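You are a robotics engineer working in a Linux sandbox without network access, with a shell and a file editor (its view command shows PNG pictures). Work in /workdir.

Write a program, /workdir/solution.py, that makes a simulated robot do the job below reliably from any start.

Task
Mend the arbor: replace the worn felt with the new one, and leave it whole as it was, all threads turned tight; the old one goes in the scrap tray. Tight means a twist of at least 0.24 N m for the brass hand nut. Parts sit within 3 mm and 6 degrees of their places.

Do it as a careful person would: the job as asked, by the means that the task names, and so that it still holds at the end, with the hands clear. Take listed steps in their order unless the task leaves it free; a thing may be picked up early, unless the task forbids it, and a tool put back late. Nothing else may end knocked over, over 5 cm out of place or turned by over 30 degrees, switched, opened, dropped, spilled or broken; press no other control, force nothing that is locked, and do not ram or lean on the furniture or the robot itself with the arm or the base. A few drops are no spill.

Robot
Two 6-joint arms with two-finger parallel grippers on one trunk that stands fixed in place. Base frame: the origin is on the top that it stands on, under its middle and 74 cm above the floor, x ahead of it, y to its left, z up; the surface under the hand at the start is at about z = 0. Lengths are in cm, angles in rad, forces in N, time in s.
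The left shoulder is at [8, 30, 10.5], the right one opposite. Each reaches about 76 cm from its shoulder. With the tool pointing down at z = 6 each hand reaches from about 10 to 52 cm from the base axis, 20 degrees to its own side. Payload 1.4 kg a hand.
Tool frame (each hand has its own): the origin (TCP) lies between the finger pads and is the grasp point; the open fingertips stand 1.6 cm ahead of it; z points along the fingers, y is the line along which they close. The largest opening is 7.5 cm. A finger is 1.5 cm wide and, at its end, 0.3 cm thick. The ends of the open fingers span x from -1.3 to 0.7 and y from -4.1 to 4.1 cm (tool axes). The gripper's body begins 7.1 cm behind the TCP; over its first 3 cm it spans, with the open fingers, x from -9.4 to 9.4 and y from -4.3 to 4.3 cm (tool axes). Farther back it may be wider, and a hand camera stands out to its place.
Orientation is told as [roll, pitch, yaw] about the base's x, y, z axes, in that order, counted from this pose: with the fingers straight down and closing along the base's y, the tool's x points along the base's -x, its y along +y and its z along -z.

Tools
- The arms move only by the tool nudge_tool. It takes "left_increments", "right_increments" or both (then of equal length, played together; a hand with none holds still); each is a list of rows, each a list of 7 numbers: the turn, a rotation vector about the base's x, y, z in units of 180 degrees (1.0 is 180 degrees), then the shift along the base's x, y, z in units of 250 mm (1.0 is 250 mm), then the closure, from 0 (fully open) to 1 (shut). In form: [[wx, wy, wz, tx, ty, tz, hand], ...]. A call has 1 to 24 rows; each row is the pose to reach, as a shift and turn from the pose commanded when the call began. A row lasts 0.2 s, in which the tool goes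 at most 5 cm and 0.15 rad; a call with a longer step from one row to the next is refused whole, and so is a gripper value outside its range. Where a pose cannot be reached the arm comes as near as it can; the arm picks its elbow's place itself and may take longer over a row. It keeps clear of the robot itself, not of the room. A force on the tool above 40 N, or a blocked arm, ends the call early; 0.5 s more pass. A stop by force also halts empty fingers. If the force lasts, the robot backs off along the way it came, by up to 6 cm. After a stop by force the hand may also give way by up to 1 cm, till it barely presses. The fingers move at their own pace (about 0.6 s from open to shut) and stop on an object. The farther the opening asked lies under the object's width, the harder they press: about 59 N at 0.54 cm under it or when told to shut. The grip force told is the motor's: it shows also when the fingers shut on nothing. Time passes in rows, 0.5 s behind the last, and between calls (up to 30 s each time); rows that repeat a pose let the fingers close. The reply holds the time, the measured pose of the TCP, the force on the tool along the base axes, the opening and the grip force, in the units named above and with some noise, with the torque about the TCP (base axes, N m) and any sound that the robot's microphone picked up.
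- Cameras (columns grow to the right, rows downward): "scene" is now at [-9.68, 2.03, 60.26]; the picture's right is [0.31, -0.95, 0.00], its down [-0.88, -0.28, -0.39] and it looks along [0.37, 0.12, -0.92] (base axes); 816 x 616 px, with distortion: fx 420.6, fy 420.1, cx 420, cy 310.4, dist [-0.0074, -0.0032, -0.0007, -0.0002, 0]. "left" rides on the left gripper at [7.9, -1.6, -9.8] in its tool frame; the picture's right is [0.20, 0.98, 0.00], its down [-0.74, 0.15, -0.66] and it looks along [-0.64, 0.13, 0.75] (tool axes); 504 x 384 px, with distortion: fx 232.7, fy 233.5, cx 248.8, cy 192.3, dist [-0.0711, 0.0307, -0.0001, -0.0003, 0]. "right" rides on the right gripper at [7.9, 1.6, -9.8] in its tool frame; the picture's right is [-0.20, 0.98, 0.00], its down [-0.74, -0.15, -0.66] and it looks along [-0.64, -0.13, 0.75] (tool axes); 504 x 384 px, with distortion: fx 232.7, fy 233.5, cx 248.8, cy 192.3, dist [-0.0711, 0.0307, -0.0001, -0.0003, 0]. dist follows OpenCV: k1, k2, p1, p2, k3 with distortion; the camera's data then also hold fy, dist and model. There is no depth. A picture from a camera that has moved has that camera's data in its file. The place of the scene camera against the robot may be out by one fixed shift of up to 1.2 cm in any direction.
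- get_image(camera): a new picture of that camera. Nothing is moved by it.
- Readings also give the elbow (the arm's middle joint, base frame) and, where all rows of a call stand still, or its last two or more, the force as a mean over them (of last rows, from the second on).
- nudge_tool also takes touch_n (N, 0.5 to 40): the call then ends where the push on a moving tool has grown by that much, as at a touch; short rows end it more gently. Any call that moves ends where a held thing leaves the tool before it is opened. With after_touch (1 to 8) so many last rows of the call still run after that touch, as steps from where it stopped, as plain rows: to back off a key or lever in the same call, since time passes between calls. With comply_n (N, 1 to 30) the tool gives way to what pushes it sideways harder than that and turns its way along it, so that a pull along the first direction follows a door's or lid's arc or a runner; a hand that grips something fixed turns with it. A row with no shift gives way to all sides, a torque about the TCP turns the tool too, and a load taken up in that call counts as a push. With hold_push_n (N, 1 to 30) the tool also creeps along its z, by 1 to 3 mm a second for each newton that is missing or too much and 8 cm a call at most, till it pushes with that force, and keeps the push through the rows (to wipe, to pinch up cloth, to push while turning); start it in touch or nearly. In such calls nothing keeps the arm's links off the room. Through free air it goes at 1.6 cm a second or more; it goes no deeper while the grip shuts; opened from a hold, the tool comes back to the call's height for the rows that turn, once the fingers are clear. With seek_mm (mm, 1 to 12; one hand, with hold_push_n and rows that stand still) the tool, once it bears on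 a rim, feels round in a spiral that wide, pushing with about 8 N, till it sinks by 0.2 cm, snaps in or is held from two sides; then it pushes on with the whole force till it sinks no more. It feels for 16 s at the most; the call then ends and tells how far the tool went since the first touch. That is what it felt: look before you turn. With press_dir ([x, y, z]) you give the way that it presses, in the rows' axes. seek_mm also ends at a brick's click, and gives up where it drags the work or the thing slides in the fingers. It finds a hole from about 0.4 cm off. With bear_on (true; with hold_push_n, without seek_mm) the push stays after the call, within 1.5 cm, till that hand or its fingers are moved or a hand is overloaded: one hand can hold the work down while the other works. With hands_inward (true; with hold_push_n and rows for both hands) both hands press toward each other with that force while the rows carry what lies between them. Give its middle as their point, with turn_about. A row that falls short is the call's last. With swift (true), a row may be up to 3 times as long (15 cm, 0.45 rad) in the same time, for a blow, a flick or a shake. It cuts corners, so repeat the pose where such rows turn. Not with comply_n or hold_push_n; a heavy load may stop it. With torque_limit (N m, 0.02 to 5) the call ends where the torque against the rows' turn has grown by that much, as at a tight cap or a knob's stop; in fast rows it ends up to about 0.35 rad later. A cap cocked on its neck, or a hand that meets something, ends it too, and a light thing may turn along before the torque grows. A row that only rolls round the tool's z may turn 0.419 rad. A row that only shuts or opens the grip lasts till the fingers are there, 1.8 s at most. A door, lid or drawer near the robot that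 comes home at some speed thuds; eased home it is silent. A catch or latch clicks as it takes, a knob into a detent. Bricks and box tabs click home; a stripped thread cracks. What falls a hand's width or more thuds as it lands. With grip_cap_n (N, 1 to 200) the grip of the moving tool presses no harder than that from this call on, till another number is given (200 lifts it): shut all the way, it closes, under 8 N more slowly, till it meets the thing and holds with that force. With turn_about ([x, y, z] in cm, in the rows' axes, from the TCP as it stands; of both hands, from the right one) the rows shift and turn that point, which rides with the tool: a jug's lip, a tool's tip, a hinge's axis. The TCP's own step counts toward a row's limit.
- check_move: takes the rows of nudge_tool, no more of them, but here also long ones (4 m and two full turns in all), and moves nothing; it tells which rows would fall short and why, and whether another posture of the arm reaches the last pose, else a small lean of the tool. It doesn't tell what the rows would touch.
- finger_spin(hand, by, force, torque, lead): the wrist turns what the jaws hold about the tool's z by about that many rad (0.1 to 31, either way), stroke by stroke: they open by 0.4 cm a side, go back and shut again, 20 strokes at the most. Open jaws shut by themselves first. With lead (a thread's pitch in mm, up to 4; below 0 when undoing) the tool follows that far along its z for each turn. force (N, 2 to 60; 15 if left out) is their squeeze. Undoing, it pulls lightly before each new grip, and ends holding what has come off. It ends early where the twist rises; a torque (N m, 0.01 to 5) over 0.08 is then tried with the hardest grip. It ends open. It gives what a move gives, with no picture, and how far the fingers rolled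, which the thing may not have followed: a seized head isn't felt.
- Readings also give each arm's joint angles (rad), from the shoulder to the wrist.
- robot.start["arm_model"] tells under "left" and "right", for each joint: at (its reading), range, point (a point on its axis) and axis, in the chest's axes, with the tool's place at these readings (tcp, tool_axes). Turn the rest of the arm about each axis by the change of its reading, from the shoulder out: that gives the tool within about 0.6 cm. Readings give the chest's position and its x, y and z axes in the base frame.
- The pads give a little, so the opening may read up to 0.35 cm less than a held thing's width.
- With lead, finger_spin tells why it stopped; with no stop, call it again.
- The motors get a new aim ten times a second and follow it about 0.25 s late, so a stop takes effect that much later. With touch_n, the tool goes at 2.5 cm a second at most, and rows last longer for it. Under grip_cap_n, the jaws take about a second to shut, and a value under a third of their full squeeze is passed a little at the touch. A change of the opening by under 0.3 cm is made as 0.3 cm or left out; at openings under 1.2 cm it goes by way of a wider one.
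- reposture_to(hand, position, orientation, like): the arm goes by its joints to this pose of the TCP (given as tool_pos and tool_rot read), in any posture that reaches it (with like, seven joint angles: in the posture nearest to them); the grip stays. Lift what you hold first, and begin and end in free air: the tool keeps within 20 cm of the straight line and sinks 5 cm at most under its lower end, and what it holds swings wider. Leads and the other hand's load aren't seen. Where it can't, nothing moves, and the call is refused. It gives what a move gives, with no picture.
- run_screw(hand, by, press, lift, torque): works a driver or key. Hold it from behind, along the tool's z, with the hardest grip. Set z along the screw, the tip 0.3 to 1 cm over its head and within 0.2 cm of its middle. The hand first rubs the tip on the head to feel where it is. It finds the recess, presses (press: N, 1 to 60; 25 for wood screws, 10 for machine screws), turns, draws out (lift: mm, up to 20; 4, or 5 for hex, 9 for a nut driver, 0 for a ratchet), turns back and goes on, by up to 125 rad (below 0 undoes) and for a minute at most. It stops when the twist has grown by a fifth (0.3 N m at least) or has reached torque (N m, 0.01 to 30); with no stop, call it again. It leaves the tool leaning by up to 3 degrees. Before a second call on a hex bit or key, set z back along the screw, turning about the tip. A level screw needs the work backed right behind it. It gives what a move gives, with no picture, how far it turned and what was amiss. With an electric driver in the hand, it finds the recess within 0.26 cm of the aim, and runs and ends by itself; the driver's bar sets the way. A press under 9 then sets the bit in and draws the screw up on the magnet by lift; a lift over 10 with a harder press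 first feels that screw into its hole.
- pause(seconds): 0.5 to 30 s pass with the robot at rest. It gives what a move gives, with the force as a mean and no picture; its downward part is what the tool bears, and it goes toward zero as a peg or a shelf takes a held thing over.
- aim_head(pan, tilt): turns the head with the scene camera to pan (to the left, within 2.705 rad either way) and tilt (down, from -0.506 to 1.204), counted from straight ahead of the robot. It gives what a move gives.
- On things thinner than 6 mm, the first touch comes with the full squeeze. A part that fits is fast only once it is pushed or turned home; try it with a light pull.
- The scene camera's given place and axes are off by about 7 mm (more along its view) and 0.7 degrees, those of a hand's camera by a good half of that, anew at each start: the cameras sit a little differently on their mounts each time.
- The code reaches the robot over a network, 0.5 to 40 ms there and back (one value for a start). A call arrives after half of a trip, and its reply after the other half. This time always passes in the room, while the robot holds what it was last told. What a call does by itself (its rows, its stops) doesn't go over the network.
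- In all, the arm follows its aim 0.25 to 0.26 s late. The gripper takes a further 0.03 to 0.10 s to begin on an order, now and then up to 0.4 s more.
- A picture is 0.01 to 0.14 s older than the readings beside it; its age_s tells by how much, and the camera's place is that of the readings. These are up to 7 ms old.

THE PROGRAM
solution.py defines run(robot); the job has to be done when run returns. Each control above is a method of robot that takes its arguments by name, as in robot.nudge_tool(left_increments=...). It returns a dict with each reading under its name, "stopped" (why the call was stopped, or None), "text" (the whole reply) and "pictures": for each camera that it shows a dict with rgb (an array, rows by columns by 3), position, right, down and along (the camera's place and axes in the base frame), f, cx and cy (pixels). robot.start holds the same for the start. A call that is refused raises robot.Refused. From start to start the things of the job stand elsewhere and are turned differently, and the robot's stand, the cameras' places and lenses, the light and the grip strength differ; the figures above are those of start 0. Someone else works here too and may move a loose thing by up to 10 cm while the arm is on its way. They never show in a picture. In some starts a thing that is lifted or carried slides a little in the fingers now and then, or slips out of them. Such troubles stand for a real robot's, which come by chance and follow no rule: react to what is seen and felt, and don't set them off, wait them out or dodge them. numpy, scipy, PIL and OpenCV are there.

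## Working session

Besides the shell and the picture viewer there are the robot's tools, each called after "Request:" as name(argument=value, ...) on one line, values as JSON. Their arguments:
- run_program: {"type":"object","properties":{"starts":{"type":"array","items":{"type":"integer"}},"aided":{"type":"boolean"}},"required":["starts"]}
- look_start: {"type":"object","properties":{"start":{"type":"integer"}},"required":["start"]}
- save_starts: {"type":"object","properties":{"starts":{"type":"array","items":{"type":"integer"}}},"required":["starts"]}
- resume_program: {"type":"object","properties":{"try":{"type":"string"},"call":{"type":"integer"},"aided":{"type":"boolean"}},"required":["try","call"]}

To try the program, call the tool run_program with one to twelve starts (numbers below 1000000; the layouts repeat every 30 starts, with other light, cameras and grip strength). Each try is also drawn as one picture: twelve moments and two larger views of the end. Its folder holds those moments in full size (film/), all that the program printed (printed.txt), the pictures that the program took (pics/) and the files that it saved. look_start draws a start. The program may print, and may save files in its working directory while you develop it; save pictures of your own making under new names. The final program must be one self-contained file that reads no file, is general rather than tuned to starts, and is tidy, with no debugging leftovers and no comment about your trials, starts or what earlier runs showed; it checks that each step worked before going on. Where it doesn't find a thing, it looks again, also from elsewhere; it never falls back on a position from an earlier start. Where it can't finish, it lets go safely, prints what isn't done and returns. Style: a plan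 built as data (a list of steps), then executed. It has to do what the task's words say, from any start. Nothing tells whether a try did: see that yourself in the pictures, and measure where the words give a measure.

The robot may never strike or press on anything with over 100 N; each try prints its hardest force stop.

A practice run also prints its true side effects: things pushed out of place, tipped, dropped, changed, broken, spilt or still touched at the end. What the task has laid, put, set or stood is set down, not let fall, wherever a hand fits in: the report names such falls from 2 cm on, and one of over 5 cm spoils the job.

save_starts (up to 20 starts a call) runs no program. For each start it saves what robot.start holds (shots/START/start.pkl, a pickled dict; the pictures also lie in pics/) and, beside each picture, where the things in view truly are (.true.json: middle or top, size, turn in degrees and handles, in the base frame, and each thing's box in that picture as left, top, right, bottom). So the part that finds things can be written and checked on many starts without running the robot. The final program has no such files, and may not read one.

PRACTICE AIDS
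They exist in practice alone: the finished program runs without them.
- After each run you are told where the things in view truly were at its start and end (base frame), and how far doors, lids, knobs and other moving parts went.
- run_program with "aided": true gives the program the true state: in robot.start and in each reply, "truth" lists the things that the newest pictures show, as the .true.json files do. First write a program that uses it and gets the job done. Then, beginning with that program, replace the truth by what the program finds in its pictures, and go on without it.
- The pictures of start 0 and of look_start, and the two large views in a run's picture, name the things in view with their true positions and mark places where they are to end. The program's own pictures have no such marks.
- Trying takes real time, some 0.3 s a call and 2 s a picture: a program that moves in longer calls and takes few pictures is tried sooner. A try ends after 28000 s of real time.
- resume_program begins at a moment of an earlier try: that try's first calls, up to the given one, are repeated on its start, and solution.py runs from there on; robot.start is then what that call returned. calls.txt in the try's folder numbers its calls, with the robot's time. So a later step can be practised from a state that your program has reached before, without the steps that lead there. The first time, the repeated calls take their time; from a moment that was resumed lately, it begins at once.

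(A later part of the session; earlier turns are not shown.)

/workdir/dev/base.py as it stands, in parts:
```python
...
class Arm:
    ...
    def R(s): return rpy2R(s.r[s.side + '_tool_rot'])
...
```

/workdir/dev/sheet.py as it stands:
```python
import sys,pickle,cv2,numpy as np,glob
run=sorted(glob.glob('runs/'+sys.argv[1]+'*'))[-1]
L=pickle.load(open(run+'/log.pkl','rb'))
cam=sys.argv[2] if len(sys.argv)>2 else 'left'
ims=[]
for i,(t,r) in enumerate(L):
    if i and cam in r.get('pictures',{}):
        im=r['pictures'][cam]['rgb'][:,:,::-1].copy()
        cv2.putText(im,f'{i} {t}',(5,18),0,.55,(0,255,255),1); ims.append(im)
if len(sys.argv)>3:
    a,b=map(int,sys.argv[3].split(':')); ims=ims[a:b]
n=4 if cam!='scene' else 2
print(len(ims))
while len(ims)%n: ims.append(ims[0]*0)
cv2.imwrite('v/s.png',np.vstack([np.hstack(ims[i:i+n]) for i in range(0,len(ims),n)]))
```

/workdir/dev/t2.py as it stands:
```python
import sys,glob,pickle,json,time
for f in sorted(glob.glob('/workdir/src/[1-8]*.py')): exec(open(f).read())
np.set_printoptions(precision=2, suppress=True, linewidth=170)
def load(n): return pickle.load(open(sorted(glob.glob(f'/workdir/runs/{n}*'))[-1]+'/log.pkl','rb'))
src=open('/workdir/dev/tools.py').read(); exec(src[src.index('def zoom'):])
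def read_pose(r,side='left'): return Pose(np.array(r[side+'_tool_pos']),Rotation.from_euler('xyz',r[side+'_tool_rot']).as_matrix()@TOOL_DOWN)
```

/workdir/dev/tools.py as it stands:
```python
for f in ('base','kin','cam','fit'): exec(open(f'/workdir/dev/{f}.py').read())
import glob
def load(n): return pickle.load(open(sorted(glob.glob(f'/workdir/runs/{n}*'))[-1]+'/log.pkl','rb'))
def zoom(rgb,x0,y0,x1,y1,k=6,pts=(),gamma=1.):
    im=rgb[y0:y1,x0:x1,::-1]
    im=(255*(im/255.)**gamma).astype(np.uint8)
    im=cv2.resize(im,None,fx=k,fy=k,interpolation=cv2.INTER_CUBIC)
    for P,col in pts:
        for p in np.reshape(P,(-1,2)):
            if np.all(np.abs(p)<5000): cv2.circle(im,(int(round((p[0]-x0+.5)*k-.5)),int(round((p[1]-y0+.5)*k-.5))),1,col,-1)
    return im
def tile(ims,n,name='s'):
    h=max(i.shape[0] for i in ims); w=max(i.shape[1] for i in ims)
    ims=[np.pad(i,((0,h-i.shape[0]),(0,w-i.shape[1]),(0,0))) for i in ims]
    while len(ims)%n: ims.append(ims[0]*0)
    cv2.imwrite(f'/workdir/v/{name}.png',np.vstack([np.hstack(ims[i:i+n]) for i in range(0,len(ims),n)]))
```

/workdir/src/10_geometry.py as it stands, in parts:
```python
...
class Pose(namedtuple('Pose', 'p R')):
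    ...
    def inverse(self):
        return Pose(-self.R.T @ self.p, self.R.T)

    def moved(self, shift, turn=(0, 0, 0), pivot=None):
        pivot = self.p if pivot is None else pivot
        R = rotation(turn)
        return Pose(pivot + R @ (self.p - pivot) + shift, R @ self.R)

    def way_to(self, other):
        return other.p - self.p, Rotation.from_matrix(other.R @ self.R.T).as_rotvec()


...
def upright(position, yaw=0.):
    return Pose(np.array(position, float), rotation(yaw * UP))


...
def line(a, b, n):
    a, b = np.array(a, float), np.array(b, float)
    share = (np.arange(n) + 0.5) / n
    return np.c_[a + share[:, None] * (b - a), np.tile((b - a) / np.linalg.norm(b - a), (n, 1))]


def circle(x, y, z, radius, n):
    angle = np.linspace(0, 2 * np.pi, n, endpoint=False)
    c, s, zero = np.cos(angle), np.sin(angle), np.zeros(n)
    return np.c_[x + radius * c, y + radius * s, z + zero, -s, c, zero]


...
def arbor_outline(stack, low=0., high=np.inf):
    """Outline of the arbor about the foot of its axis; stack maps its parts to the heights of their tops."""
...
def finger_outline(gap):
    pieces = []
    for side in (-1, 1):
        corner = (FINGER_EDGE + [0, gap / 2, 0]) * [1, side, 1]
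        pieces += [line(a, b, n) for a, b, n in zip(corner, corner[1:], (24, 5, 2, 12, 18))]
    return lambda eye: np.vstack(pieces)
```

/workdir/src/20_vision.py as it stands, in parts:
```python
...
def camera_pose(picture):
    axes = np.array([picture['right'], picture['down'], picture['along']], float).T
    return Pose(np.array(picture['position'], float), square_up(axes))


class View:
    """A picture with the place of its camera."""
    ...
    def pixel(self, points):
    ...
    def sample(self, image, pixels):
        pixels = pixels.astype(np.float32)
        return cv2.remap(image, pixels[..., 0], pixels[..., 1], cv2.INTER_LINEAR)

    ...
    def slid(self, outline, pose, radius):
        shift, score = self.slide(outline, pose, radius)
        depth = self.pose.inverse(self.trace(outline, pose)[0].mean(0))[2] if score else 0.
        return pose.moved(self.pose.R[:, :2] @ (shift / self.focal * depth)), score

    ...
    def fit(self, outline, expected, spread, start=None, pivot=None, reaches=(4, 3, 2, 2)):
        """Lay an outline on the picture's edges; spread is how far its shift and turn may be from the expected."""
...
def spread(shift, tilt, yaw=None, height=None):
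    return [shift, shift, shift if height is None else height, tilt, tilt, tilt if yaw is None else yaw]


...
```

```bash
cd /workdir; cat >> dev/t2.py <<'E'
def shot(s):
    st=pickle.load(open(f'/workdir/shots/{s}/start.pkl','rb'))
    T={}
    for cam in ('right','left','scene'):
        for t in json.load(open(f'/workdir/shots/{s}/pics/000_{cam}.true.json'))['things']:
            if t['name']=='leaflet' and t['centre'][1]>45: continue
            T[t['name']]=t
    return st,T
E
cat > dev/a1.py <<'E'
exec(open('dev/t2.py').read())
ims=[]
for s in (14,23,7,9):
    st,T=shot(s); v=View(st['pictures']['scene']); t=T['leaflet']; print(s,t,st['left_tool_pos'],st['head pan, tilt'])
    P=upright([*t['centre'][:2],0],np.radians(t['yaw']+90))
    a,b,c=19.3/2,21,26.5
    pts=[line([x,-b,z],[x,b,z],60)[:,:3] for x,z in((-a,0),(a,0),(a,c),(0,c))]+[line([-a,y,0],[a,y,c],40)[:,:3] for y in(-b,b)]
    ims.append(zoom(v.rgb,0,0,816,616,1,[(v.pixel(P(np.vstack(pts))),(0,0,255))]))
tile(ims,2)
E
python3 dev/a1.py
```

```text
14 {'name': 'leaflet', 'centre': [37.5, 4.6, 13.3], 'size': [42.0, 19.3, 26.5], 'yaw': -78.0, 'tilt': 0, 'foot_top_z': [0.0, 26.5], 'box': [335, -8, 691, 235]} [39.85, 29.94, 12.79] [0.274, 1.201]
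23 {'name': 'leaflet', 'centre': [45.1, 16.5, 13.3], 'size': [42.0, 19.3, 26.5], 'yaw': -110.0, 'tilt': 0, 'foot_top_z': [0.0, 26.5], 'box': [308, -10, 616, 232]} [39.93, 29.69, 14.67] [0.312, 1.201]
7 {'name': 'leaflet', 'centre': [44.1, 16.0, 13.3], 'size': [42.0, 19.3, 26.5], 'yaw': -89.0, 'tilt': 0, 'foot_top_z': [0.0, 26.5], 'box': [166, 4, 448, 233]} [30.59, 29.73, 12.29] [-0.031, 1.129]
9 {'name': 'leaflet', 'centre': [42.4, 17.3, 13.3], 'size': [42.0, 19.3, 26.5], 'yaw': -83.0, 'tilt': 0, 'foot_top_z': [0.0, 26.5], 'box': [85, 43, 377, 282]} [30.54, 29.71, 12.83] [-0.26, 1.201]
```

View /workdir/v/s.png

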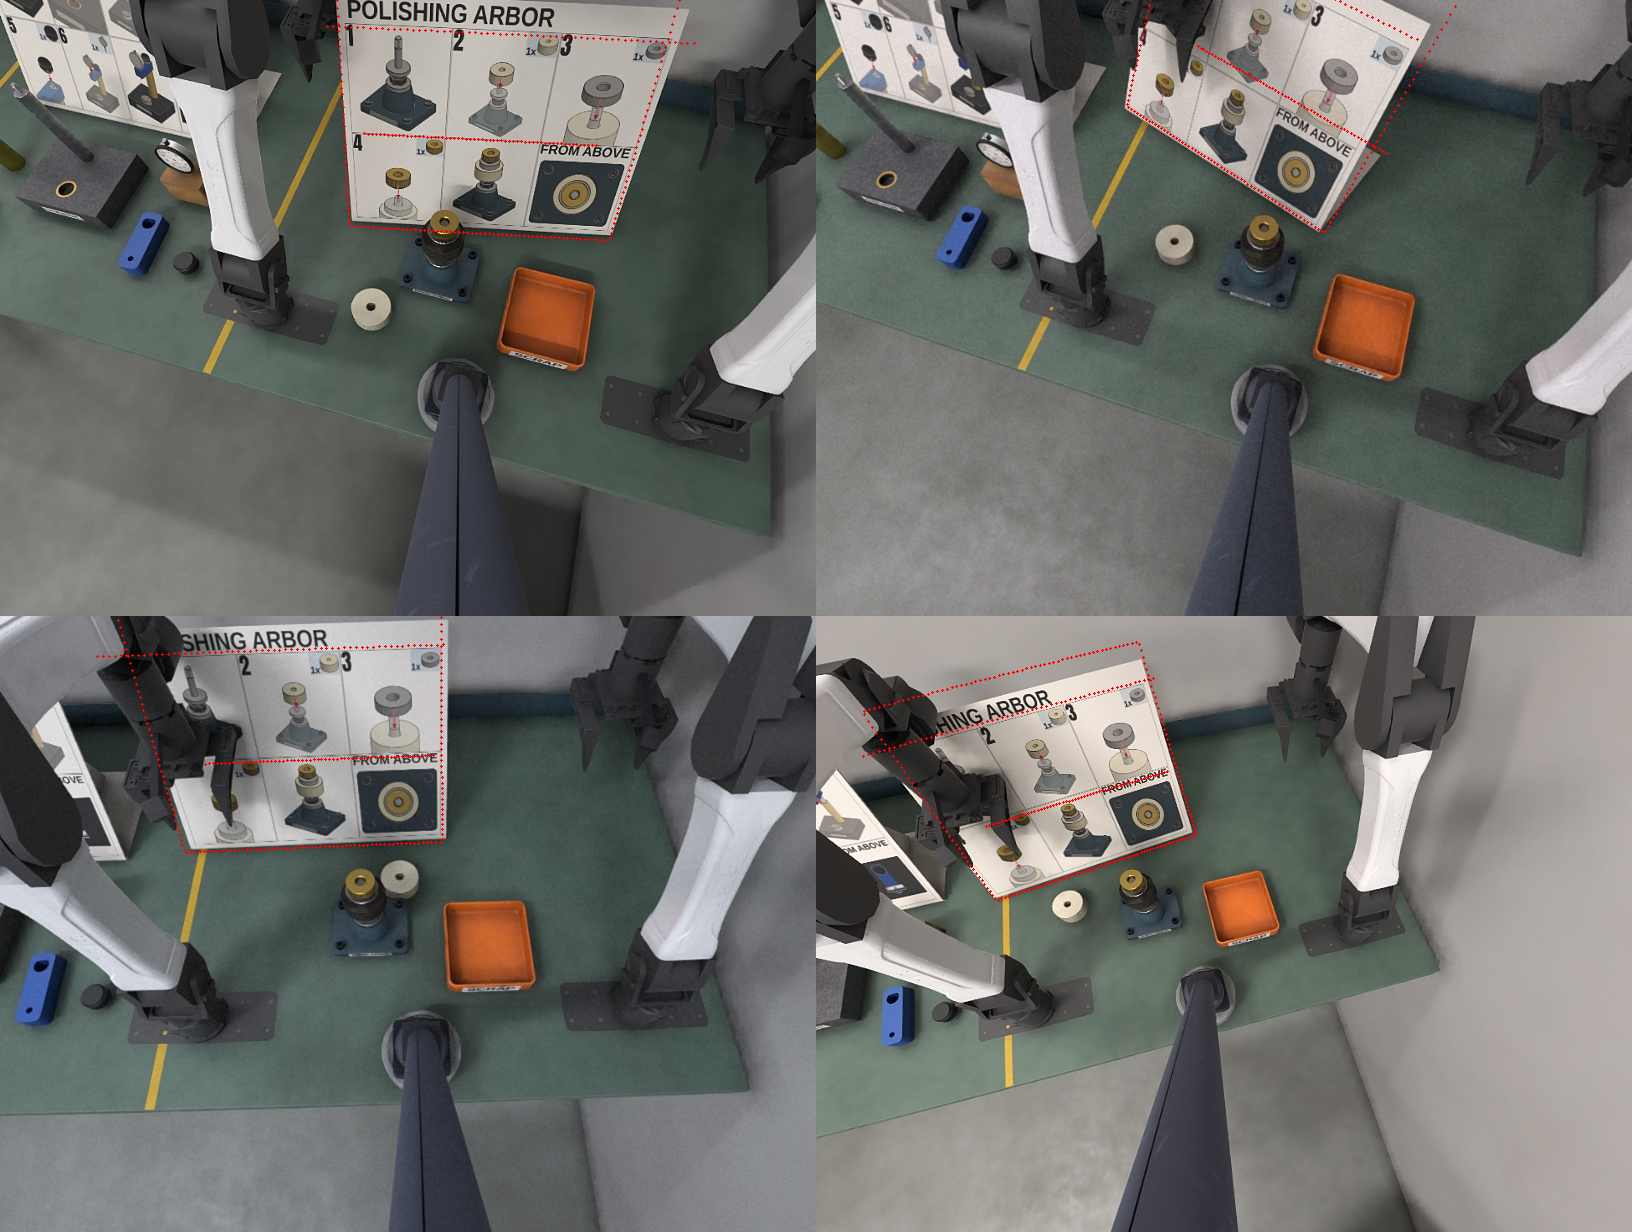

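```bash
cd /workdir; cat > dev/a2.py <<'E'
exec(open('dev/t2.py').read())
def feats(rgb):
    l=np.log(rgb.astype(np.float32)+4)
    return np.stack([l.mean(-1), l[...,0]-l[...,1], l[...,2]-l[...,1]],-1)
out={}
mats=[]
for s in range(40):
    st,T=shot(s); v=View(st['pictures']['scene']); F=feats(cv2.GaussianBlur(v.rgb,(0,0),.7))
    g=np.stack(np.meshgrid(np.arange(-4,40,.5),np.arange(-25,40,.5),[0]),-1).reshape(-1,1,3)
    f=v.sample(F,v.pixel(g)).reshape(-1,3)
    green=(f[:,1]<-.12)&(f[:,2]<.08)
    m=np.median(f[green],0); mats.append([*m,green.mean(),*np.percentile(f[green,0]-m[0],[3,97]),*f[green].std(0)[1:]])
    # shift camera by arbor fit
    A=upright([19,7,0]); o=arbor_outline({WORN_FELT:10.9,FLANGE:12.,NUT:13.9})
    p,sc=v.slid(o,A,18); fit=v.fit(o,p,spread(.5,.003))
    off=fit.pose.p-A.p
    def med(name,pts): out.setdefault(name,[]).append(np.median(v.sample(F,v.pixel(pts[:,None,:3]+off)).reshape(-1,3),0)-m)
    if 'new felt' in T: med('felt',circle(*T['new felt']['centre'][:2],2.5,1.7,20))
    med('nut',circle(19,7,13.9,1.2,20)); med('tray',circle(15,-10,.4,3,20))
    med('plate',np.vstack([line([15.1,4,1.24],[15.1,10,1.24],10),line([17,11.7,1.24],[20,11.7,1.24],10)]))
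    med('worn',circle(19,7,9.6,2.9,40)[16:26])
    t=T['leaflet']; P=upright([*t['centre'][:2],0],np.radians(t['yaw']+90))
    med('leaf',P(np.vstack([line([-9.65+.52*z,-20,z],[-9.65+.52*z,20,z],40)[:,:3] for z in(2,3,13,14)])))
    if s<12: print(s,off,round(sc,2),round(fit.support,2))
print('mat',np.percentile(mats,[0,10,50,90,100],axis=0))
for k,a in out.items(): print(k,len(a)); print(np.percentile(a,[0,10,50,90,100],axis=0).T)
ms=[]
for s in range(40):
    st,T=shot(s); v=View(st['pictures']['left']); f=feats(cv2.GaussianBlur(v.rgb,(0,0),.7)).reshape(-1,3)
    green=(f[:,1]<-.12)&(f[:,2]<.08)&(f[:,0]>3.6)
    ms.append([*np.median(f[green],0),green.mean()])
print(np.percentile(ms,[0,10,50,90,100],axis=0))
E
python3 dev/a2.py
```

```text
0 [-0.3  -0.   -0.07] 0.91 0.89
1 [-0.1  -0.74 -1.54] 0.86 0.9
2 [-0.9  -0.86  0.13] 0.93 0.94
3 [-1.53 -0.73 -0.59] 0.89 0.88
4 [ 0.35 -0.86 -1.14] 0.91 0.86
5 [-0.22  1.34  0.03] 0.91 0.9
6 [ 0.45 -0.6  -0.34] 0.91 0.88
7 [ 0.85 -0.66 -0.9 ] 0.88 0.92
8 [-0.56 -0.72 -0.07] 0.89 0.88
9 [ 0.94  0.75 -0.92] 0.91 0.89
10 [ 0.35 -0.37 -0.27] 0.91 0.91
11 [ 1.31  0.21 -1.13] 0.91 0.91
mat [[ 4.08 -0.22 -0.2   0.01 -0.49  0.1   0.01  0.01]
 [ 4.25 -0.19 -0.16  0.06 -0.46  0.14  0.01  0.02]
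 [ 4.41 -0.14 -0.11  0.5  -0.4   0.25  0.02  0.04]
 [ 4.56 -0.13 -0.05  0.66 -0.34  0.3   0.02  0.07]
 [ 4.6  -0.13  0.03  0.7  -0.27  0.36  0.02  0.11]]
felt 40
[[ 0.53  0.63  0.81  0.9   1.03]
 [ 0.19  0.2   0.2   0.23  0.26]
 [-0.21 -0.02 -0.01  0.    0.01]]
nut 40
[[ 0.06  0.1   0.15  0.27  0.36]
 [ 0.35  0.35  0.36  0.39  0.42]
 [-0.79 -0.6  -0.59 -0.58 -0.57]]
tray 40
[[ 0.05  0.1   0.13  0.16  0.35]
 [ 0.82  0.83  0.85  0.88  0.9 ]
 [-0.89 -0.69 -0.66 -0.64 -0.62]]
plate 40
[[-0.2  -0.18 -0.14 -0.08  0.06]
 [-0.06 -0.06 -0.04 -0.01  0.02]
 [ 0.    0.2   0.21  0.22  0.22]]
worn 40
[[-0.82 -0.77 -0.71 -0.58 -0.49]
 [ 0.19  0.2   0.21  0.25  0.29]
 [-0.23 -0.02 -0.01  0.01  0.02]]
leaf 40
[[ 0.54  0.57  0.66  0.79  0.89]
 [ 0.17  0.17  0.18  0.21  0.24]
 [-0.14  0.05  0.06  0.07  0.08]]
[[ 4.09 -0.21 -0.18  0.03]
 [ 4.2  -0.19 -0.17  0.08]
 [ 4.4  -0.15 -0.1   0.29]
 [ 4.7  -0.13 -0.07  0.4 ]
 [ 4.81 -0.13  0.03  0.45]]
```

```bash
cd /workdir; cat > dev/a3.py <<'E'
exec(open('dev/t2.py').read())
import os
for n in ('005','006','007','008'):
    L=load(n); print(n,len(L),[t for t,r in L][:60])
L=load('006')
for t,r in L[:30]:
    if 'left_moment' in r: print(t,r['left_tool_rot'],r['left_force'],r['left_moment'],r['left_finger_gap'],r['left_gripper_force'],r['stopped'])
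E
python3 dev/a3.py; cat runs/006_start2/printed.txt | tail -20 | cut -c1-250; ls runs/006_start2
```

```text
005 14 ['start', 'up', 'over', 'over', 'low', 'low', 'shut', 'shut', 'spin', 'spin', 'spin', 'spin', 'spin', 'spin']
006 82 ['start', 'up', 'over', 'over', 'low', 'shut', 'shut', 'turn', 'turn', 'open', 'back', 'shut', 'shut', 'turn', 'turn', 'open', 'back', 'shut', 'turn', 'turn', 'open', 'back', 'shut', 'turn', 'turn', 'open', 'back', 'shut', 'turn', 'turn', 'open', 'back', 'shut', 'turn', 'turn', 'open', 'back', 'shut', 'turn', 'turn', 'open', 'back', 'shut', 'turn', 'turn', 'open', 'back', 'shut', 'turn', 'turn', 'open', 'back', 'shut', 'turn', 'turn', 'open', 'back', 'shut', 'turn', 'turn']
007 76 ['start', 'y', 'nutheld', 'over', 'over', 'low', 'low', 'touch', 'touch', 'open', 'open', 'up', 'up', '', '', 'flange', 'low', 'flangelow', 'shut', 'flangeshut', 'lift', 'flangeheld', 'over', 'over', 'low', 'low', 'touch', 'touch', 'open', 'open', 'up', 'up', '', '', 'felt', 'low', 'feltlow', 'shut', 'feltshut', 'lift', 'feltheld', 'via', 'via', 'over', 'over', 'low', 'low', 'touch', 'touch', 'open', 'open', 'up', 'up', 'via', 'via', 'yaw', 'bare-1.1', 'yaw', 'bare-2.2', 'yaw']
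008 10 ['start', 'up', 'over', 'head', 'tilt', 'side', 'side', 'tilt', 'front', 'front']
start [-0.005, 0.016, 0.0] [-0.4, -0.2, -0.2] [-0.01, 0.02, 0.01] 7.49 0.1 None
up [0.0, 0.004, -0.098] [0.7, 0.2, -2.6] [-0.03, -0.07, -0.01] 7.49 0.0 None
over [-0.002, -0.005, -0.799] [2.0, -2.0, 1.6] [0.03, -0.04, 0.02] 7.49 0.0 None
over [0.0, -0.002, -1.044] [-0.8, 2.4, -1.6] [0.03, -0.06, -0.01] 7.49 0.0 None
low [-0.003, -0.002, -2.291] [1.9, -1.4, 0.9] [0.03, -0.01, 0.06] 5.3 0.0 None
shut [0.007, 0.007, -2.327] [1.9, -1.2, -0.1] [-0.14, 0.0, -0.34] 3.98 58.7 None
turn [-0.002, 0.066, 0.279] [-1.4, -4.8, 0.0] [-0.38, 0.09, -0.13] 3.39 59.2 None
open [0.019, 0.009, 0.297] [-0.8, 1.3, -1.6] [-0.04, 0.07, -0.07] 5.23 0.0 None
back [-0.003, 0.002, -2.293] [1.8, -3.2, 0.9] [0.04, 0.04, 0.07] 5.23 0.0 None
shut [0.016, 0.002, -2.297] [0.4, 0.8, 0.1] [-0.07, -0.05, 0.0] 3.47 28.7 None
turn [-0.003, 0.019, 0.285] [0.6, -2.8, 0.5] [-0.16, 0.03, -0.08] 3.47 27.7 None
open [0.0, 0.012, 0.293] [-1.9, 1.0, -2.6] [-0.07, 0.07, -0.05] 5.26 0.1 None
back [-0.002, -0.003, -2.295] [3.3, -5.8, 3.2] [0.08, -0.02, 0.03] 5.26 0.0 None
shut [0.016, -0.003, -2.3] [-0.2, 1.0, -0.9] [-0.28, -0.27, -0.11] 3.67 28.5 None
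turn [0.003, 0.012, 0.286] [-0.7, -1.5, -0.3] [-0.26, -0.25, -0.02] 3.47 29.7 None
open [0.0, 0.005, 0.297] [-0.5, -0.6, 0.5] [0.0, 0.02, 0.0] 5.26 0.1 None
back [-0.004, 0.002, -2.291] [2.4, -3.1, 1.6] [-0.02, 0.0, 0.02] 5.26 0.0 None
shut [0.016, -0.004, -2.3] [1.6, -1.7, 0.2] [-0.04, 0.09, -0.01] 3.47 28.9 None
turn [-0.002, 0.019, 0.285] [1.8, -4.7, 2.5] [0.1, 0.01, -0.12] 3.47 29.3 None
open [0.004, 0.012, 0.293] [0.1, -0.1, -0.5] [-0.05, 0.03, -0.05] 5.26 0.0 None
back [-0.005, 0.002, -2.299] [-0.8, 4.8, -3.3] [-0.07, 0.01, 0.05] 5.26 0.1 None
shut [0.011, 0.0, -2.299] [0.2, 0.3, 1.2] [0.02, 0.02, 0.0] 3.47 29.2 None
turn [0.002, 0.017, 0.285] [0.5, -2.6, -0.4] [-0.42, -0.16, -0.07] 3.47 29.2 None
shut t 136.0 p [19.31  6.65 14.6 ] dp [ 0.26 -0.2  -0.1 ] rot [   0.46    0.11 -131.61] dR [-0.22 -0.42  0.17] F [-1.1, 0.6, 0.2] M [-0.09, -0.1, -0.03] gap 3.47 28.9 stop None
turn t 140.3 p [18.75  6.68 14.55] dp [-0.3  -0.17 -0.21] rot [ 0.11  0.69 16.1 ] dR [-0.09  0.69 -1.09] F [1.2, -2.2, -0.1] M [-0.19, 0.0, -0.12] gap 3.47 27.2 stop None
   TRUTH [('new fe', [25.6, 18.8, 1.3], -44.0, 0), ('steel ', [19.0, 7.0, 11.5], 61.0, 0), ('brass ', [19.0, 7.0, 13.8], -117.0, 0), ('worn f', [19.0, 7.0, 9.7], -49.0, 0)]
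open t 141.3 p [18.98  6.83 14.64] dp [-0.07 -0.02 -0.12] rot [-0.11  0.4  16.79] dR [-0.23  0.35 -0.4 ] F [0.3, 0.6, -0.4] M [-0.04, 0.03, -0.06] gap 5.26 0.1 stop None
back t 145.6 p [19.09  6.86 14.78] dp [ 0.04  0.01 -0.02] rot [  -0.11   -0.11 -131.49] dR [-0.01  0.16  0.29] F [2.8, -3.8, 3.8] M [0.02, -0.05, 0.09] gap 5.26 0.0 stop None
shut t 147.2 p [19.3   6.64 14.79] dp [ 0.25 -0.21 -0.01] rot [   0.69    0.   -131.78] dR [-0.46 -0.51 -0.  ] F [1.1, -1.2, 0.1] M [-0.02, 0.03, 0.0] gap 3.47 28.9 stop None
turn t 151.5 p [18.7   6.68 14.63] dp [-0.35 -0.17 -0.23] rot [ 0.11  1.09 15.87] dR [-0.2   1.08 -1.32] F [-0.1, 0.6, -0.6] M [-0.48, -0.21, -0.09] gap 3.47 27.2 stop None
   TRUTH [('new fe', [25.6, 18.8, 1.3], -44.0, 0), ('steel ', [19.0, 7.0, 11.5], 61.0, 0), ('brass ', [19.0, 7.0, 13.9], 32.0, 0), ('worn f', [19.0, 7.0, 9.7], -49.0, 0)]
open t 152.5 p [18.93  6.83 14.69] dp [-0.12 -0.02 -0.17] rot [ 0.11  0.52 16.62] dR [-0.04  0.53 -0.57] F [0.2, 0.0, -1.1] M [-0.03, 0.02, -0.05] gap 5.26 0.1 stop None
back t 156.8 p [19.17  6.87 14.81] dp [ 0.12  0.02 -0.09] rot [  -0.11    0.   -131.61] dR [0.08 0.09 0.17] F [0.1, -0.6, 0.0] M [-0.01, 0.05, 0.06] gap 5.26 0.0 stop None
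shut t 158.4 p [19.3   6.62 14.82] dp [ 0.25 -0.23 -0.08] rot [   0.57   -0.23 -131.84] dR [-0.55 -0.27 -0.06] F [0.6, 0.6, 0.0] M [-0.07, -0.09, -0.02] gap 3.47 28.7 stop None
turn t 162.7 p [18.72  6.68 14.72] dp [-0.33 -0.17 -0.24] rot [ 0.    1.03 16.1 ] dR [-0.3   0.99 -1.09] F [-3.8, 2.7, -0.6] M [-0.25, -0.16, -0.1] gap 3.47 27.7 stop None
   TRUTH [('new fe', [25.6, 18.8, 1.3], -44.0, 0), ('steel ', [19.0, 7.0, 11.5], 61.0, 0), ('brass ', [19.0, 7.0, 14.0], -177.0, 0), ('worn f', [19.0, 7.0, 9.7], -49.0, 0)]
open t 163.9 p [18.84  6.77 14.69] dp [-0.21 -0.08 -0.27] rot [ 0.23  0.52 16.1 ] dR [ 0.07  0.56 -1.09] F [-1.0, 1.0, -1.6] M [-0.09, 0.03, -0.07] gap 5.26 0.0 stop None
back t 168.3 p [19.05  6.91 14.91] dp [ 0.    0.06 -0.09] rot [  -0.11   -0.11 -131.49] dR [-0.01  0.16  0.29] F [2.4, -4.6, 3.0] M [0.09, 0.02, 0.03] gap 5.26 0.0 stop None
shut t 169.8 p [19.3   6.62 14.94] dp [ 0.25 -0.23 -0.06] rot [   0.63    0.   -131.61] dR [-0.42 -0.47  0.17] F [-0.5, 0.1, 0.0] M [-0.14, -0.2, -0.01] gap 3.47 28.3 stop None
turn t 174.2 p [18.81  6.66 14.86] dp [-0.24 -0.19 -0.2 ] rot [ 0.52  0.92 16.79] dR [ 0.23  1.03 -0.41] F [0.6, -3.0, 0.4] M [0.0, 0.1, -0.1] gap 3.47 27.7 stop None
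   TRUTH [('new fe', [25.6, 18.8, 1.3], -44.0, 0), ('steel ', [19.0, 7.0, 11.5], 61.0, 0), ('brass ', [19.0, 7.0, 14.0], -27.0, 2), ('worn f', [19.0, 7.0, 9.7], -49.0, 0)]
lift t 174.9 p [18.93  6.73 16.23] dp [-0.12 -0.12 -0.27] rot [ 0.29  0.52 16.9 ] dR [ 0.12  0.58 -0.29] F [-1.3, 0.6, -3.6] M [-0.09, 0.0, -0.01] gap 3.47 27.7 stop None
   TRUTH [('new fe', [25.6, 18.8, 1.3], -44.0, 0), ('steel ', [19.0, 7.0, 11.5], 61.0, 0), ('brass ', [19.2, 7.0, 15.4], -27.0, 2), ('worn f', [19.0, 7.0, 9.7], -49.0, 0)]
calls.txt
film
film.png
log.pkl
pics
printed.txt
solution.py
```

```bash
cd /workdir; python3 dev/sheet.py 007 left
```

```text
34
```

View /workdir/v/s.png

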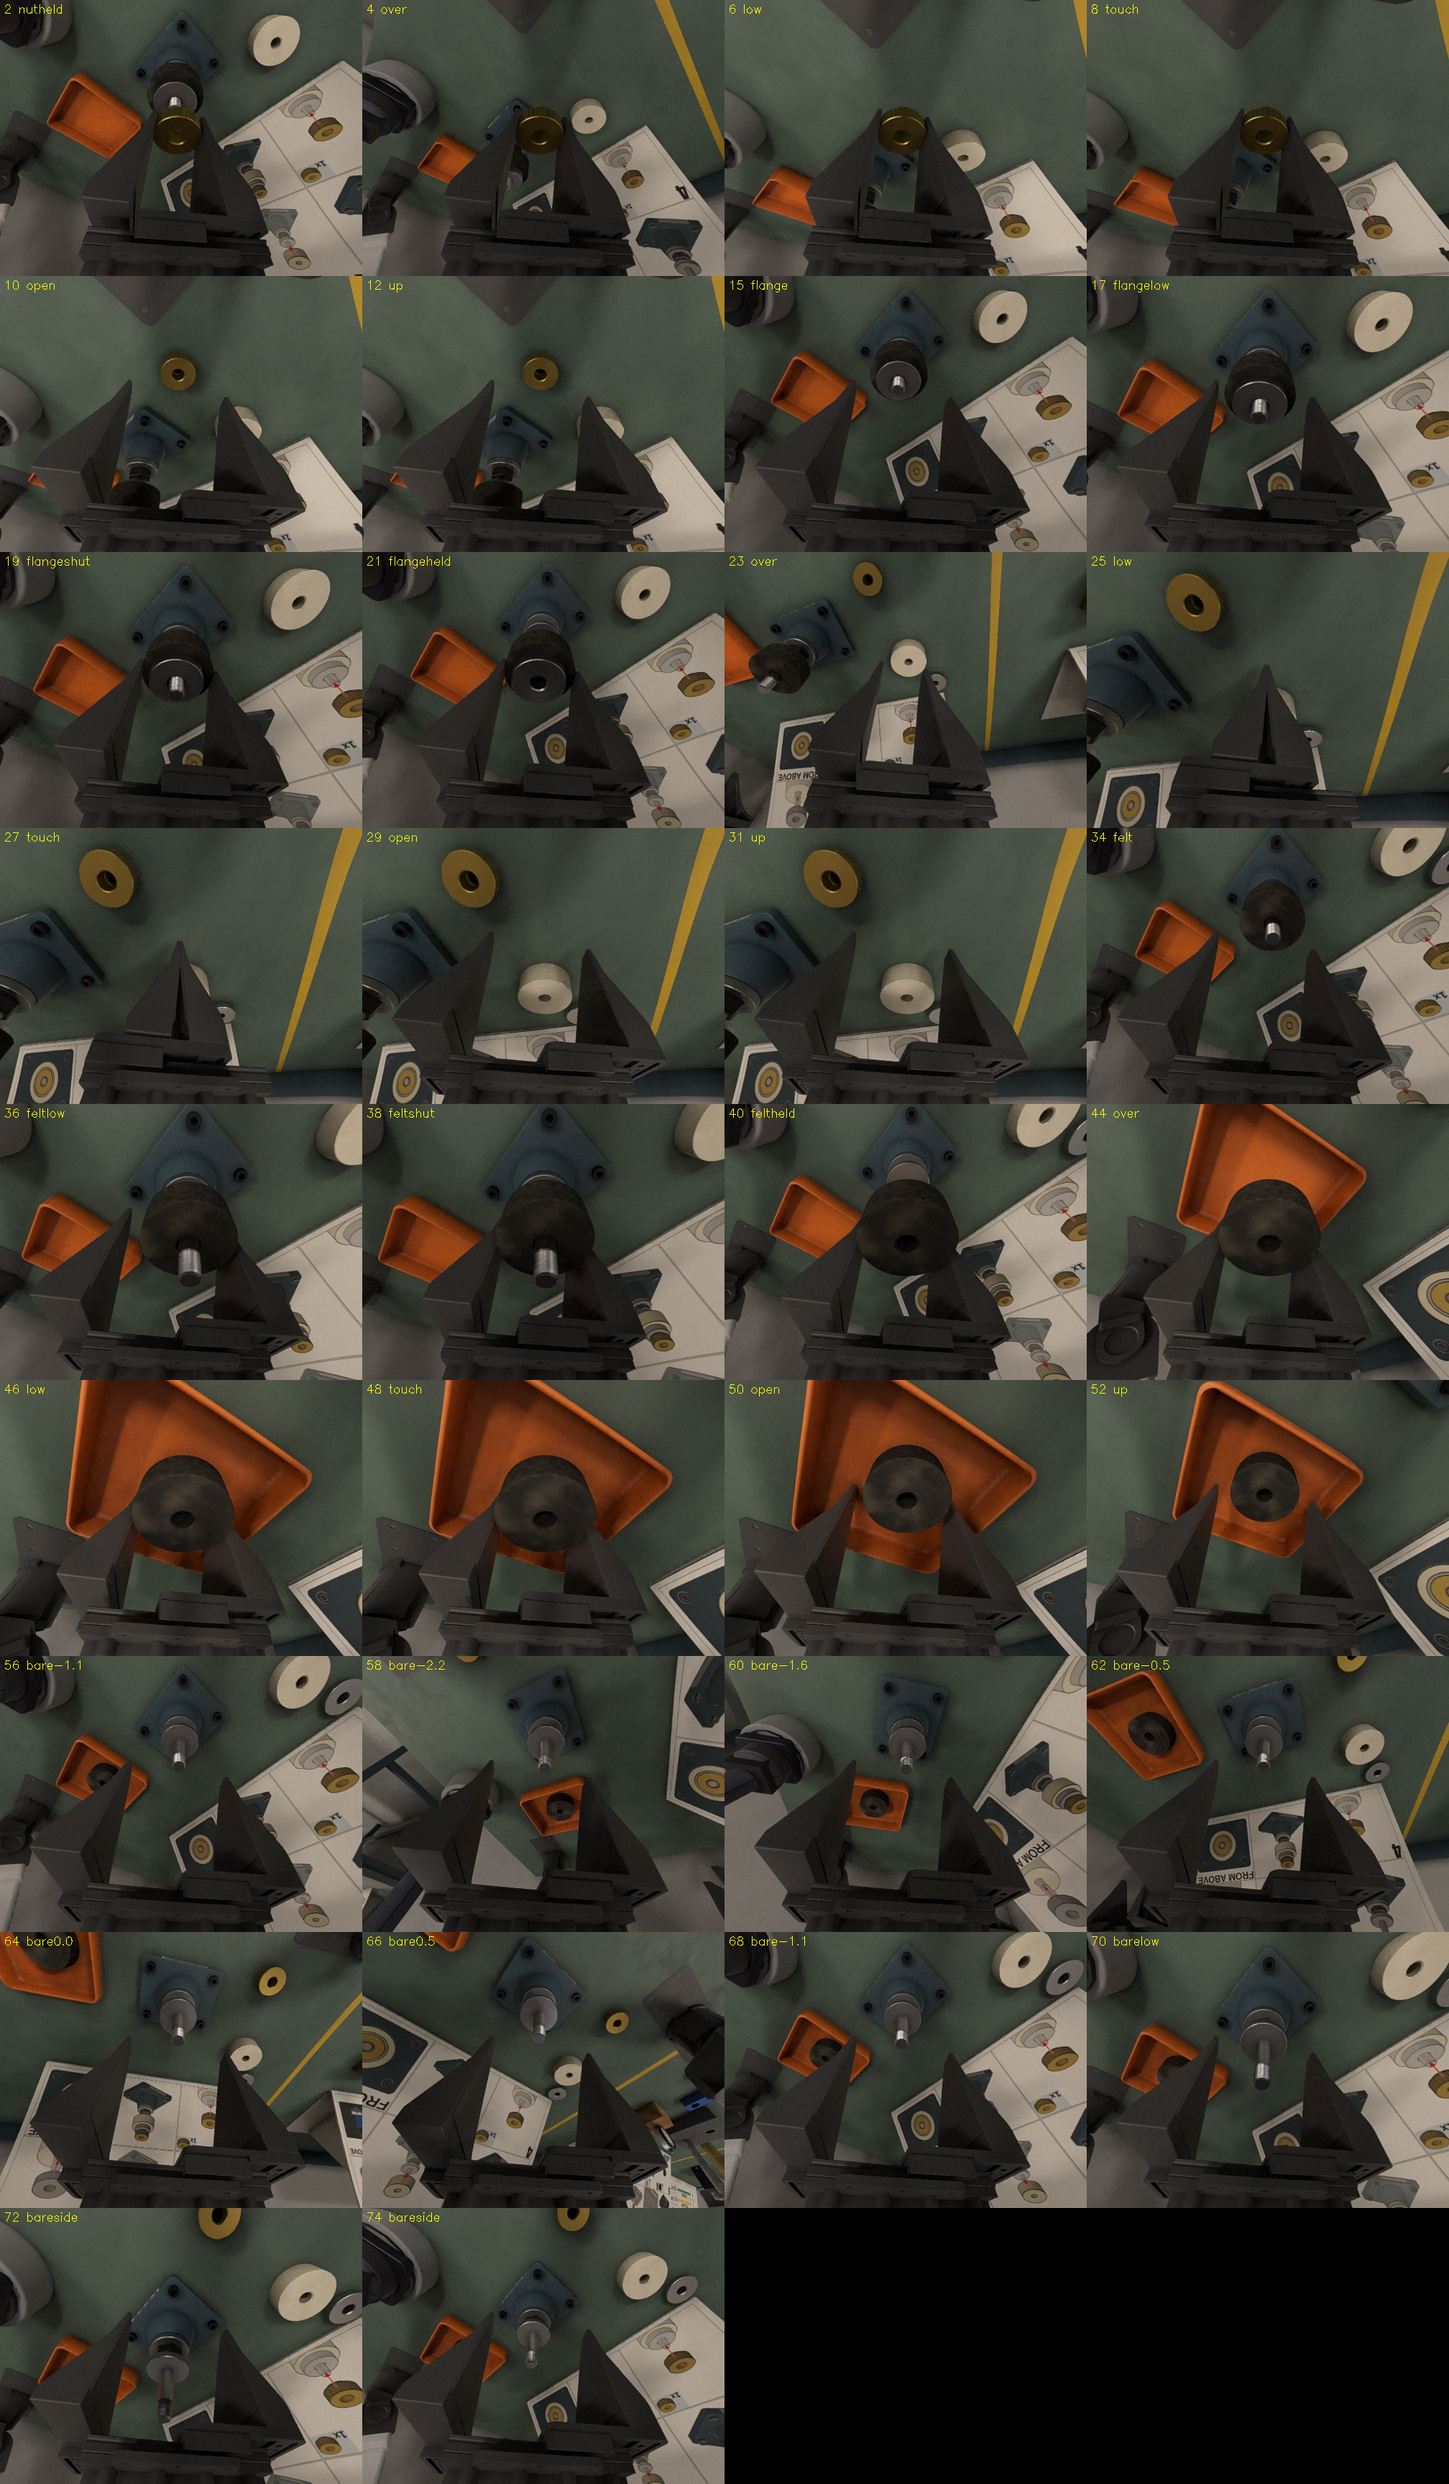

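```bash
cd /workdir; cat >> src/20_vision.py <<'E'


def fit_camera_mount(picture, told, gap):
    """The hand camera's place on the tool, from where the fingers show in its picture."""
    view, fingers, tool = View(picture, told), finger_outline(gap), upright([0, 0, 0])
    guesses = [view.slid(fingers, tool.moved(depth * told.R[:, 2]), 24) for depth in np.linspace(-1.2, 1.2, 9)]
    guesses.sort(key=lambda guess: -guess[1])
    fits = [view.fit(fingers, tool, spread(0.4, 0.006), guess, told.p, (6, 4, 3, 2, 2)) for guess, _ in guesses[:3]]
    best = max(fits, key=lambda fit: fit.support)
    return best._replace(pose=best.pose.inverse @ told)
E
cat > dev/a4.py <<'E'
exec(open('dev/t2.py').read())
for s in range(40):
    st,T=shot(s); pic=st['pictures']['left']; given=read_pose(st).inverse@camera_pose(pic); t=time.time()
    f=fit_camera_mount(pic,given,7.5)
    print(s,f.pose.p-given.p,np.degrees(given.way_to(f.pose)[1]),round(f.support,2),round(time.time()-t,2),st['left_finger_gap'])
for s in (1,6):
    L=pickle.load(open(f'runs/009_start{s}/log.pkl','rb'))
    st=L[0][1]; given=read_pose(st).inverse@camera_pose(st['pictures']['left'])
    for r in [r for t,r in L if t=='arbor'][:10]:
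        f=fit_camera_mount(r['pictures']['left'],given,7.5); print(s,f.pose.p-given.p,np.degrees(given.way_to(f.pose)[1]),round(f.support,2))
E
python3 dev/a4.py
```

```text
0 [-0.15  0.28 -0.3 ] [ 0.07  0.17 -0.2 ] 0.98 0.24 7.5
1 [-1.07  0.29  0.73] [ 0.4  -0.12 -0.23] 0.98 0.18 7.51
2 [-0.35 -0.03  0.02] [-0.04 -0.23  0.05] 0.97 0.21 7.49
3 [-0.01  0.03  0.06] [-0.21 -0.03  0.04] 0.98 0.2 7.5
4 [ 0.59  0.05 -0.54] [ 0.31 -0.13 -0.19] 0.97 0.22 7.52
5 [ 0.51  0.05 -0.39] [-0.22  0.11  0.16] 0.99 0.18 7.49
6 [-0.69 -0.04  0.68] [0.12 0.22 0.19] 0.97 0.2 7.5
7 [-0.24  0.56  0.37] [-0.08  0.19  0.06] 0.94 0.18 7.5
8 [-0.48 -0.05 -0.08] [ 0.32 -0.1  -0.19] 0.84 0.21 7.5
9 [0.01 0.05 0.17] [-0.19 -0.19  0.08] 0.98 0.19 7.5
10 [-0.45 -0.01  0.65] [0.2  0.18 0.01] 0.98 0.22 7.49
11 [-0.21 -0.07  0.63] [ 0.02 -0.06  0.03] 0.93 0.2 7.49
12 [ 0.27 -0.1  -0.14] [ 0.   -0.01 -0.12] 0.98 0.21 7.49
13 [ 0.46 -0.58 -0.4 ] [0.18 0.16 0.08] 1.0 0.2 7.49
14 [-0.13  0.32  0.29] [ 0.01 -0.13 -0.1 ] 0.98 0.19 7.51
15 [ 0.16 -0.44  0.49] [ 0.03 -0.08  0.07] 0.96 0.19 7.5
16 [0.1  0.24 0.24] [-0.22  0.08  0.12] 0.94 0.19 7.5
17 [ 0.2  -0.32 -0.26] [-0.19 -0.03  0.17] 0.99 0.17 7.51
18 [ 0.21  0.05 -0.06] [-0.31 -0.06 -0.03] 0.96 0.2 7.5
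19 [ 0.07 -0.13 -0.33] [-0.03 -0.02 -0.06] 0.98 0.17 7.5
20 [ 0.06 -0.2   0.36] [-0.07 -0.06  0.15] 1.0 0.2 7.5
21 [ 0.01 -0.23 -0.38] [-0.11 -0.17  0.04] 0.98 0.18 7.5
22 [ 0.38  0.8  -0.29] [-0.2   0.01 -0.11] 0.98 0.21 7.49
23 [ 0.26 -0.25 -0.2 ] [ 0.07  0.03 -0.09] 0.96 0.17 7.51
24 [ 0.11  0.17 -0.24] [ 0.24  0.16 -0.13] 0.98 0.19 7.51
25 [-0.1  -0.14 -0.53] [ 0.03 -0.12 -0.03] 0.98 0.18 7.5
26 [ 0.47 -0.08 -0.37] [-0.05 -0.21 -0.09] 0.98 0.21 7.49
27 [-0.39  0.36 -0.08] [-0.29 -0.23  0.15] 0.97 0.2 7.49
28 [-0.1   0.01  0.41] [-0.12  0.13  0.21] 0.97 0.2 7.49
29 [ 0.07 -0.23  0.25] [0.01 0.23 0.06] 0.98 0.18 7.49
30 [0.24 0.42 0.14] [-0.13  0.01 -0.17] 0.98 0.2 7.5
31 [ 0.05  0.1  -0.5 ] [-0.1 -0.1 -0. ] 0.98 0.18 7.5
32 [ 0.04 -0.47 -0.35] [ 0.08 -0.16  0.05] 0.98 0.2 7.5
33 [ 0.19 -0.04  0.02] [-0.12 -0.24  0.06] 0.97 0.19 7.49
34 [-0.19  0.21 -0.41] [-0.46  0.01  0.18] 0.97 0.22 7.5
35 [-0.28  0.12  0.58] [-0.17 -0.3   0.01] 0.98 0.2 7.5
36 [-0.13 -0.21  0.39] [-0.16  0.04  0.06] 0.98 0.2 7.49
37 [ 0.48 -0.17  0.3 ] [-0.09  0.01  0.05] 0.98 0.19 7.5
38 [ 0.22 -0.25 -0.33] [-0.18  0.03  0.2 ] 0.85 0.21 7.49
39 [-0.06 -0.31 -0.17] [ 0.1  -0.33 -0.05] 0.97 0.18 7.5
1 [-1.07  0.31  0.74] [ 0.45 -0.14 -0.2 ] 0.96
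1 [-1.06  0.29  0.73] [ 0.41 -0.13 -0.24] 0.93
1 [-1.08  0.28  0.75] [ 0.36 -0.14 -0.26] 0.98
1 [-1.07  0.28  0.73] [ 0.4  -0.11 -0.27] 0.94
1 [-1.07  0.31  0.74] [ 0.45 -0.18 -0.18] 0.96
1 [-1.07  0.3   0.77] [ 0.4  -0.22 -0.23] 0.97
1 [-1.06  0.29  0.75] [ 0.36 -0.18 -0.25] 0.97
1 [-1.07  0.29  0.77] [ 0.38 -0.23 -0.24] 0.98
1 [-1.07  0.31  0.75] [ 0.47 -0.15 -0.2 ] 0.97
1 [-1.07  0.31  0.75] [ 0.43 -0.13 -0.2 ] 0.94
6 [-0.69 -0.05  0.66] [0.16 0.19 0.14] 0.9
6 [-0.69 -0.05  0.66] [0.13 0.24 0.15] 0.97
6 [-0.7  -0.04  0.69] [0.14 0.26 0.14] 0.95
6 [-0.69 -0.05  0.65] [0.14 0.25 0.13] 0.95
6 [-0.69 -0.05  0.68] [0.15 0.18 0.14] 0.93
6 [-0.69 -0.05  0.69] [0.15 0.12 0.12] 0.96
6 [-0.7  -0.05  0.69] [0.09 0.19 0.15] 0.98
6 [-0.7  -0.03  0.69] [0.17 0.18 0.19] 0.96
6 [-0.69 -0.04  0.66] [0.17 0.19 0.15] 0.92
6 [-0.69 -0.04  0.67] [0.16 0.17 0.14] 0.9
```

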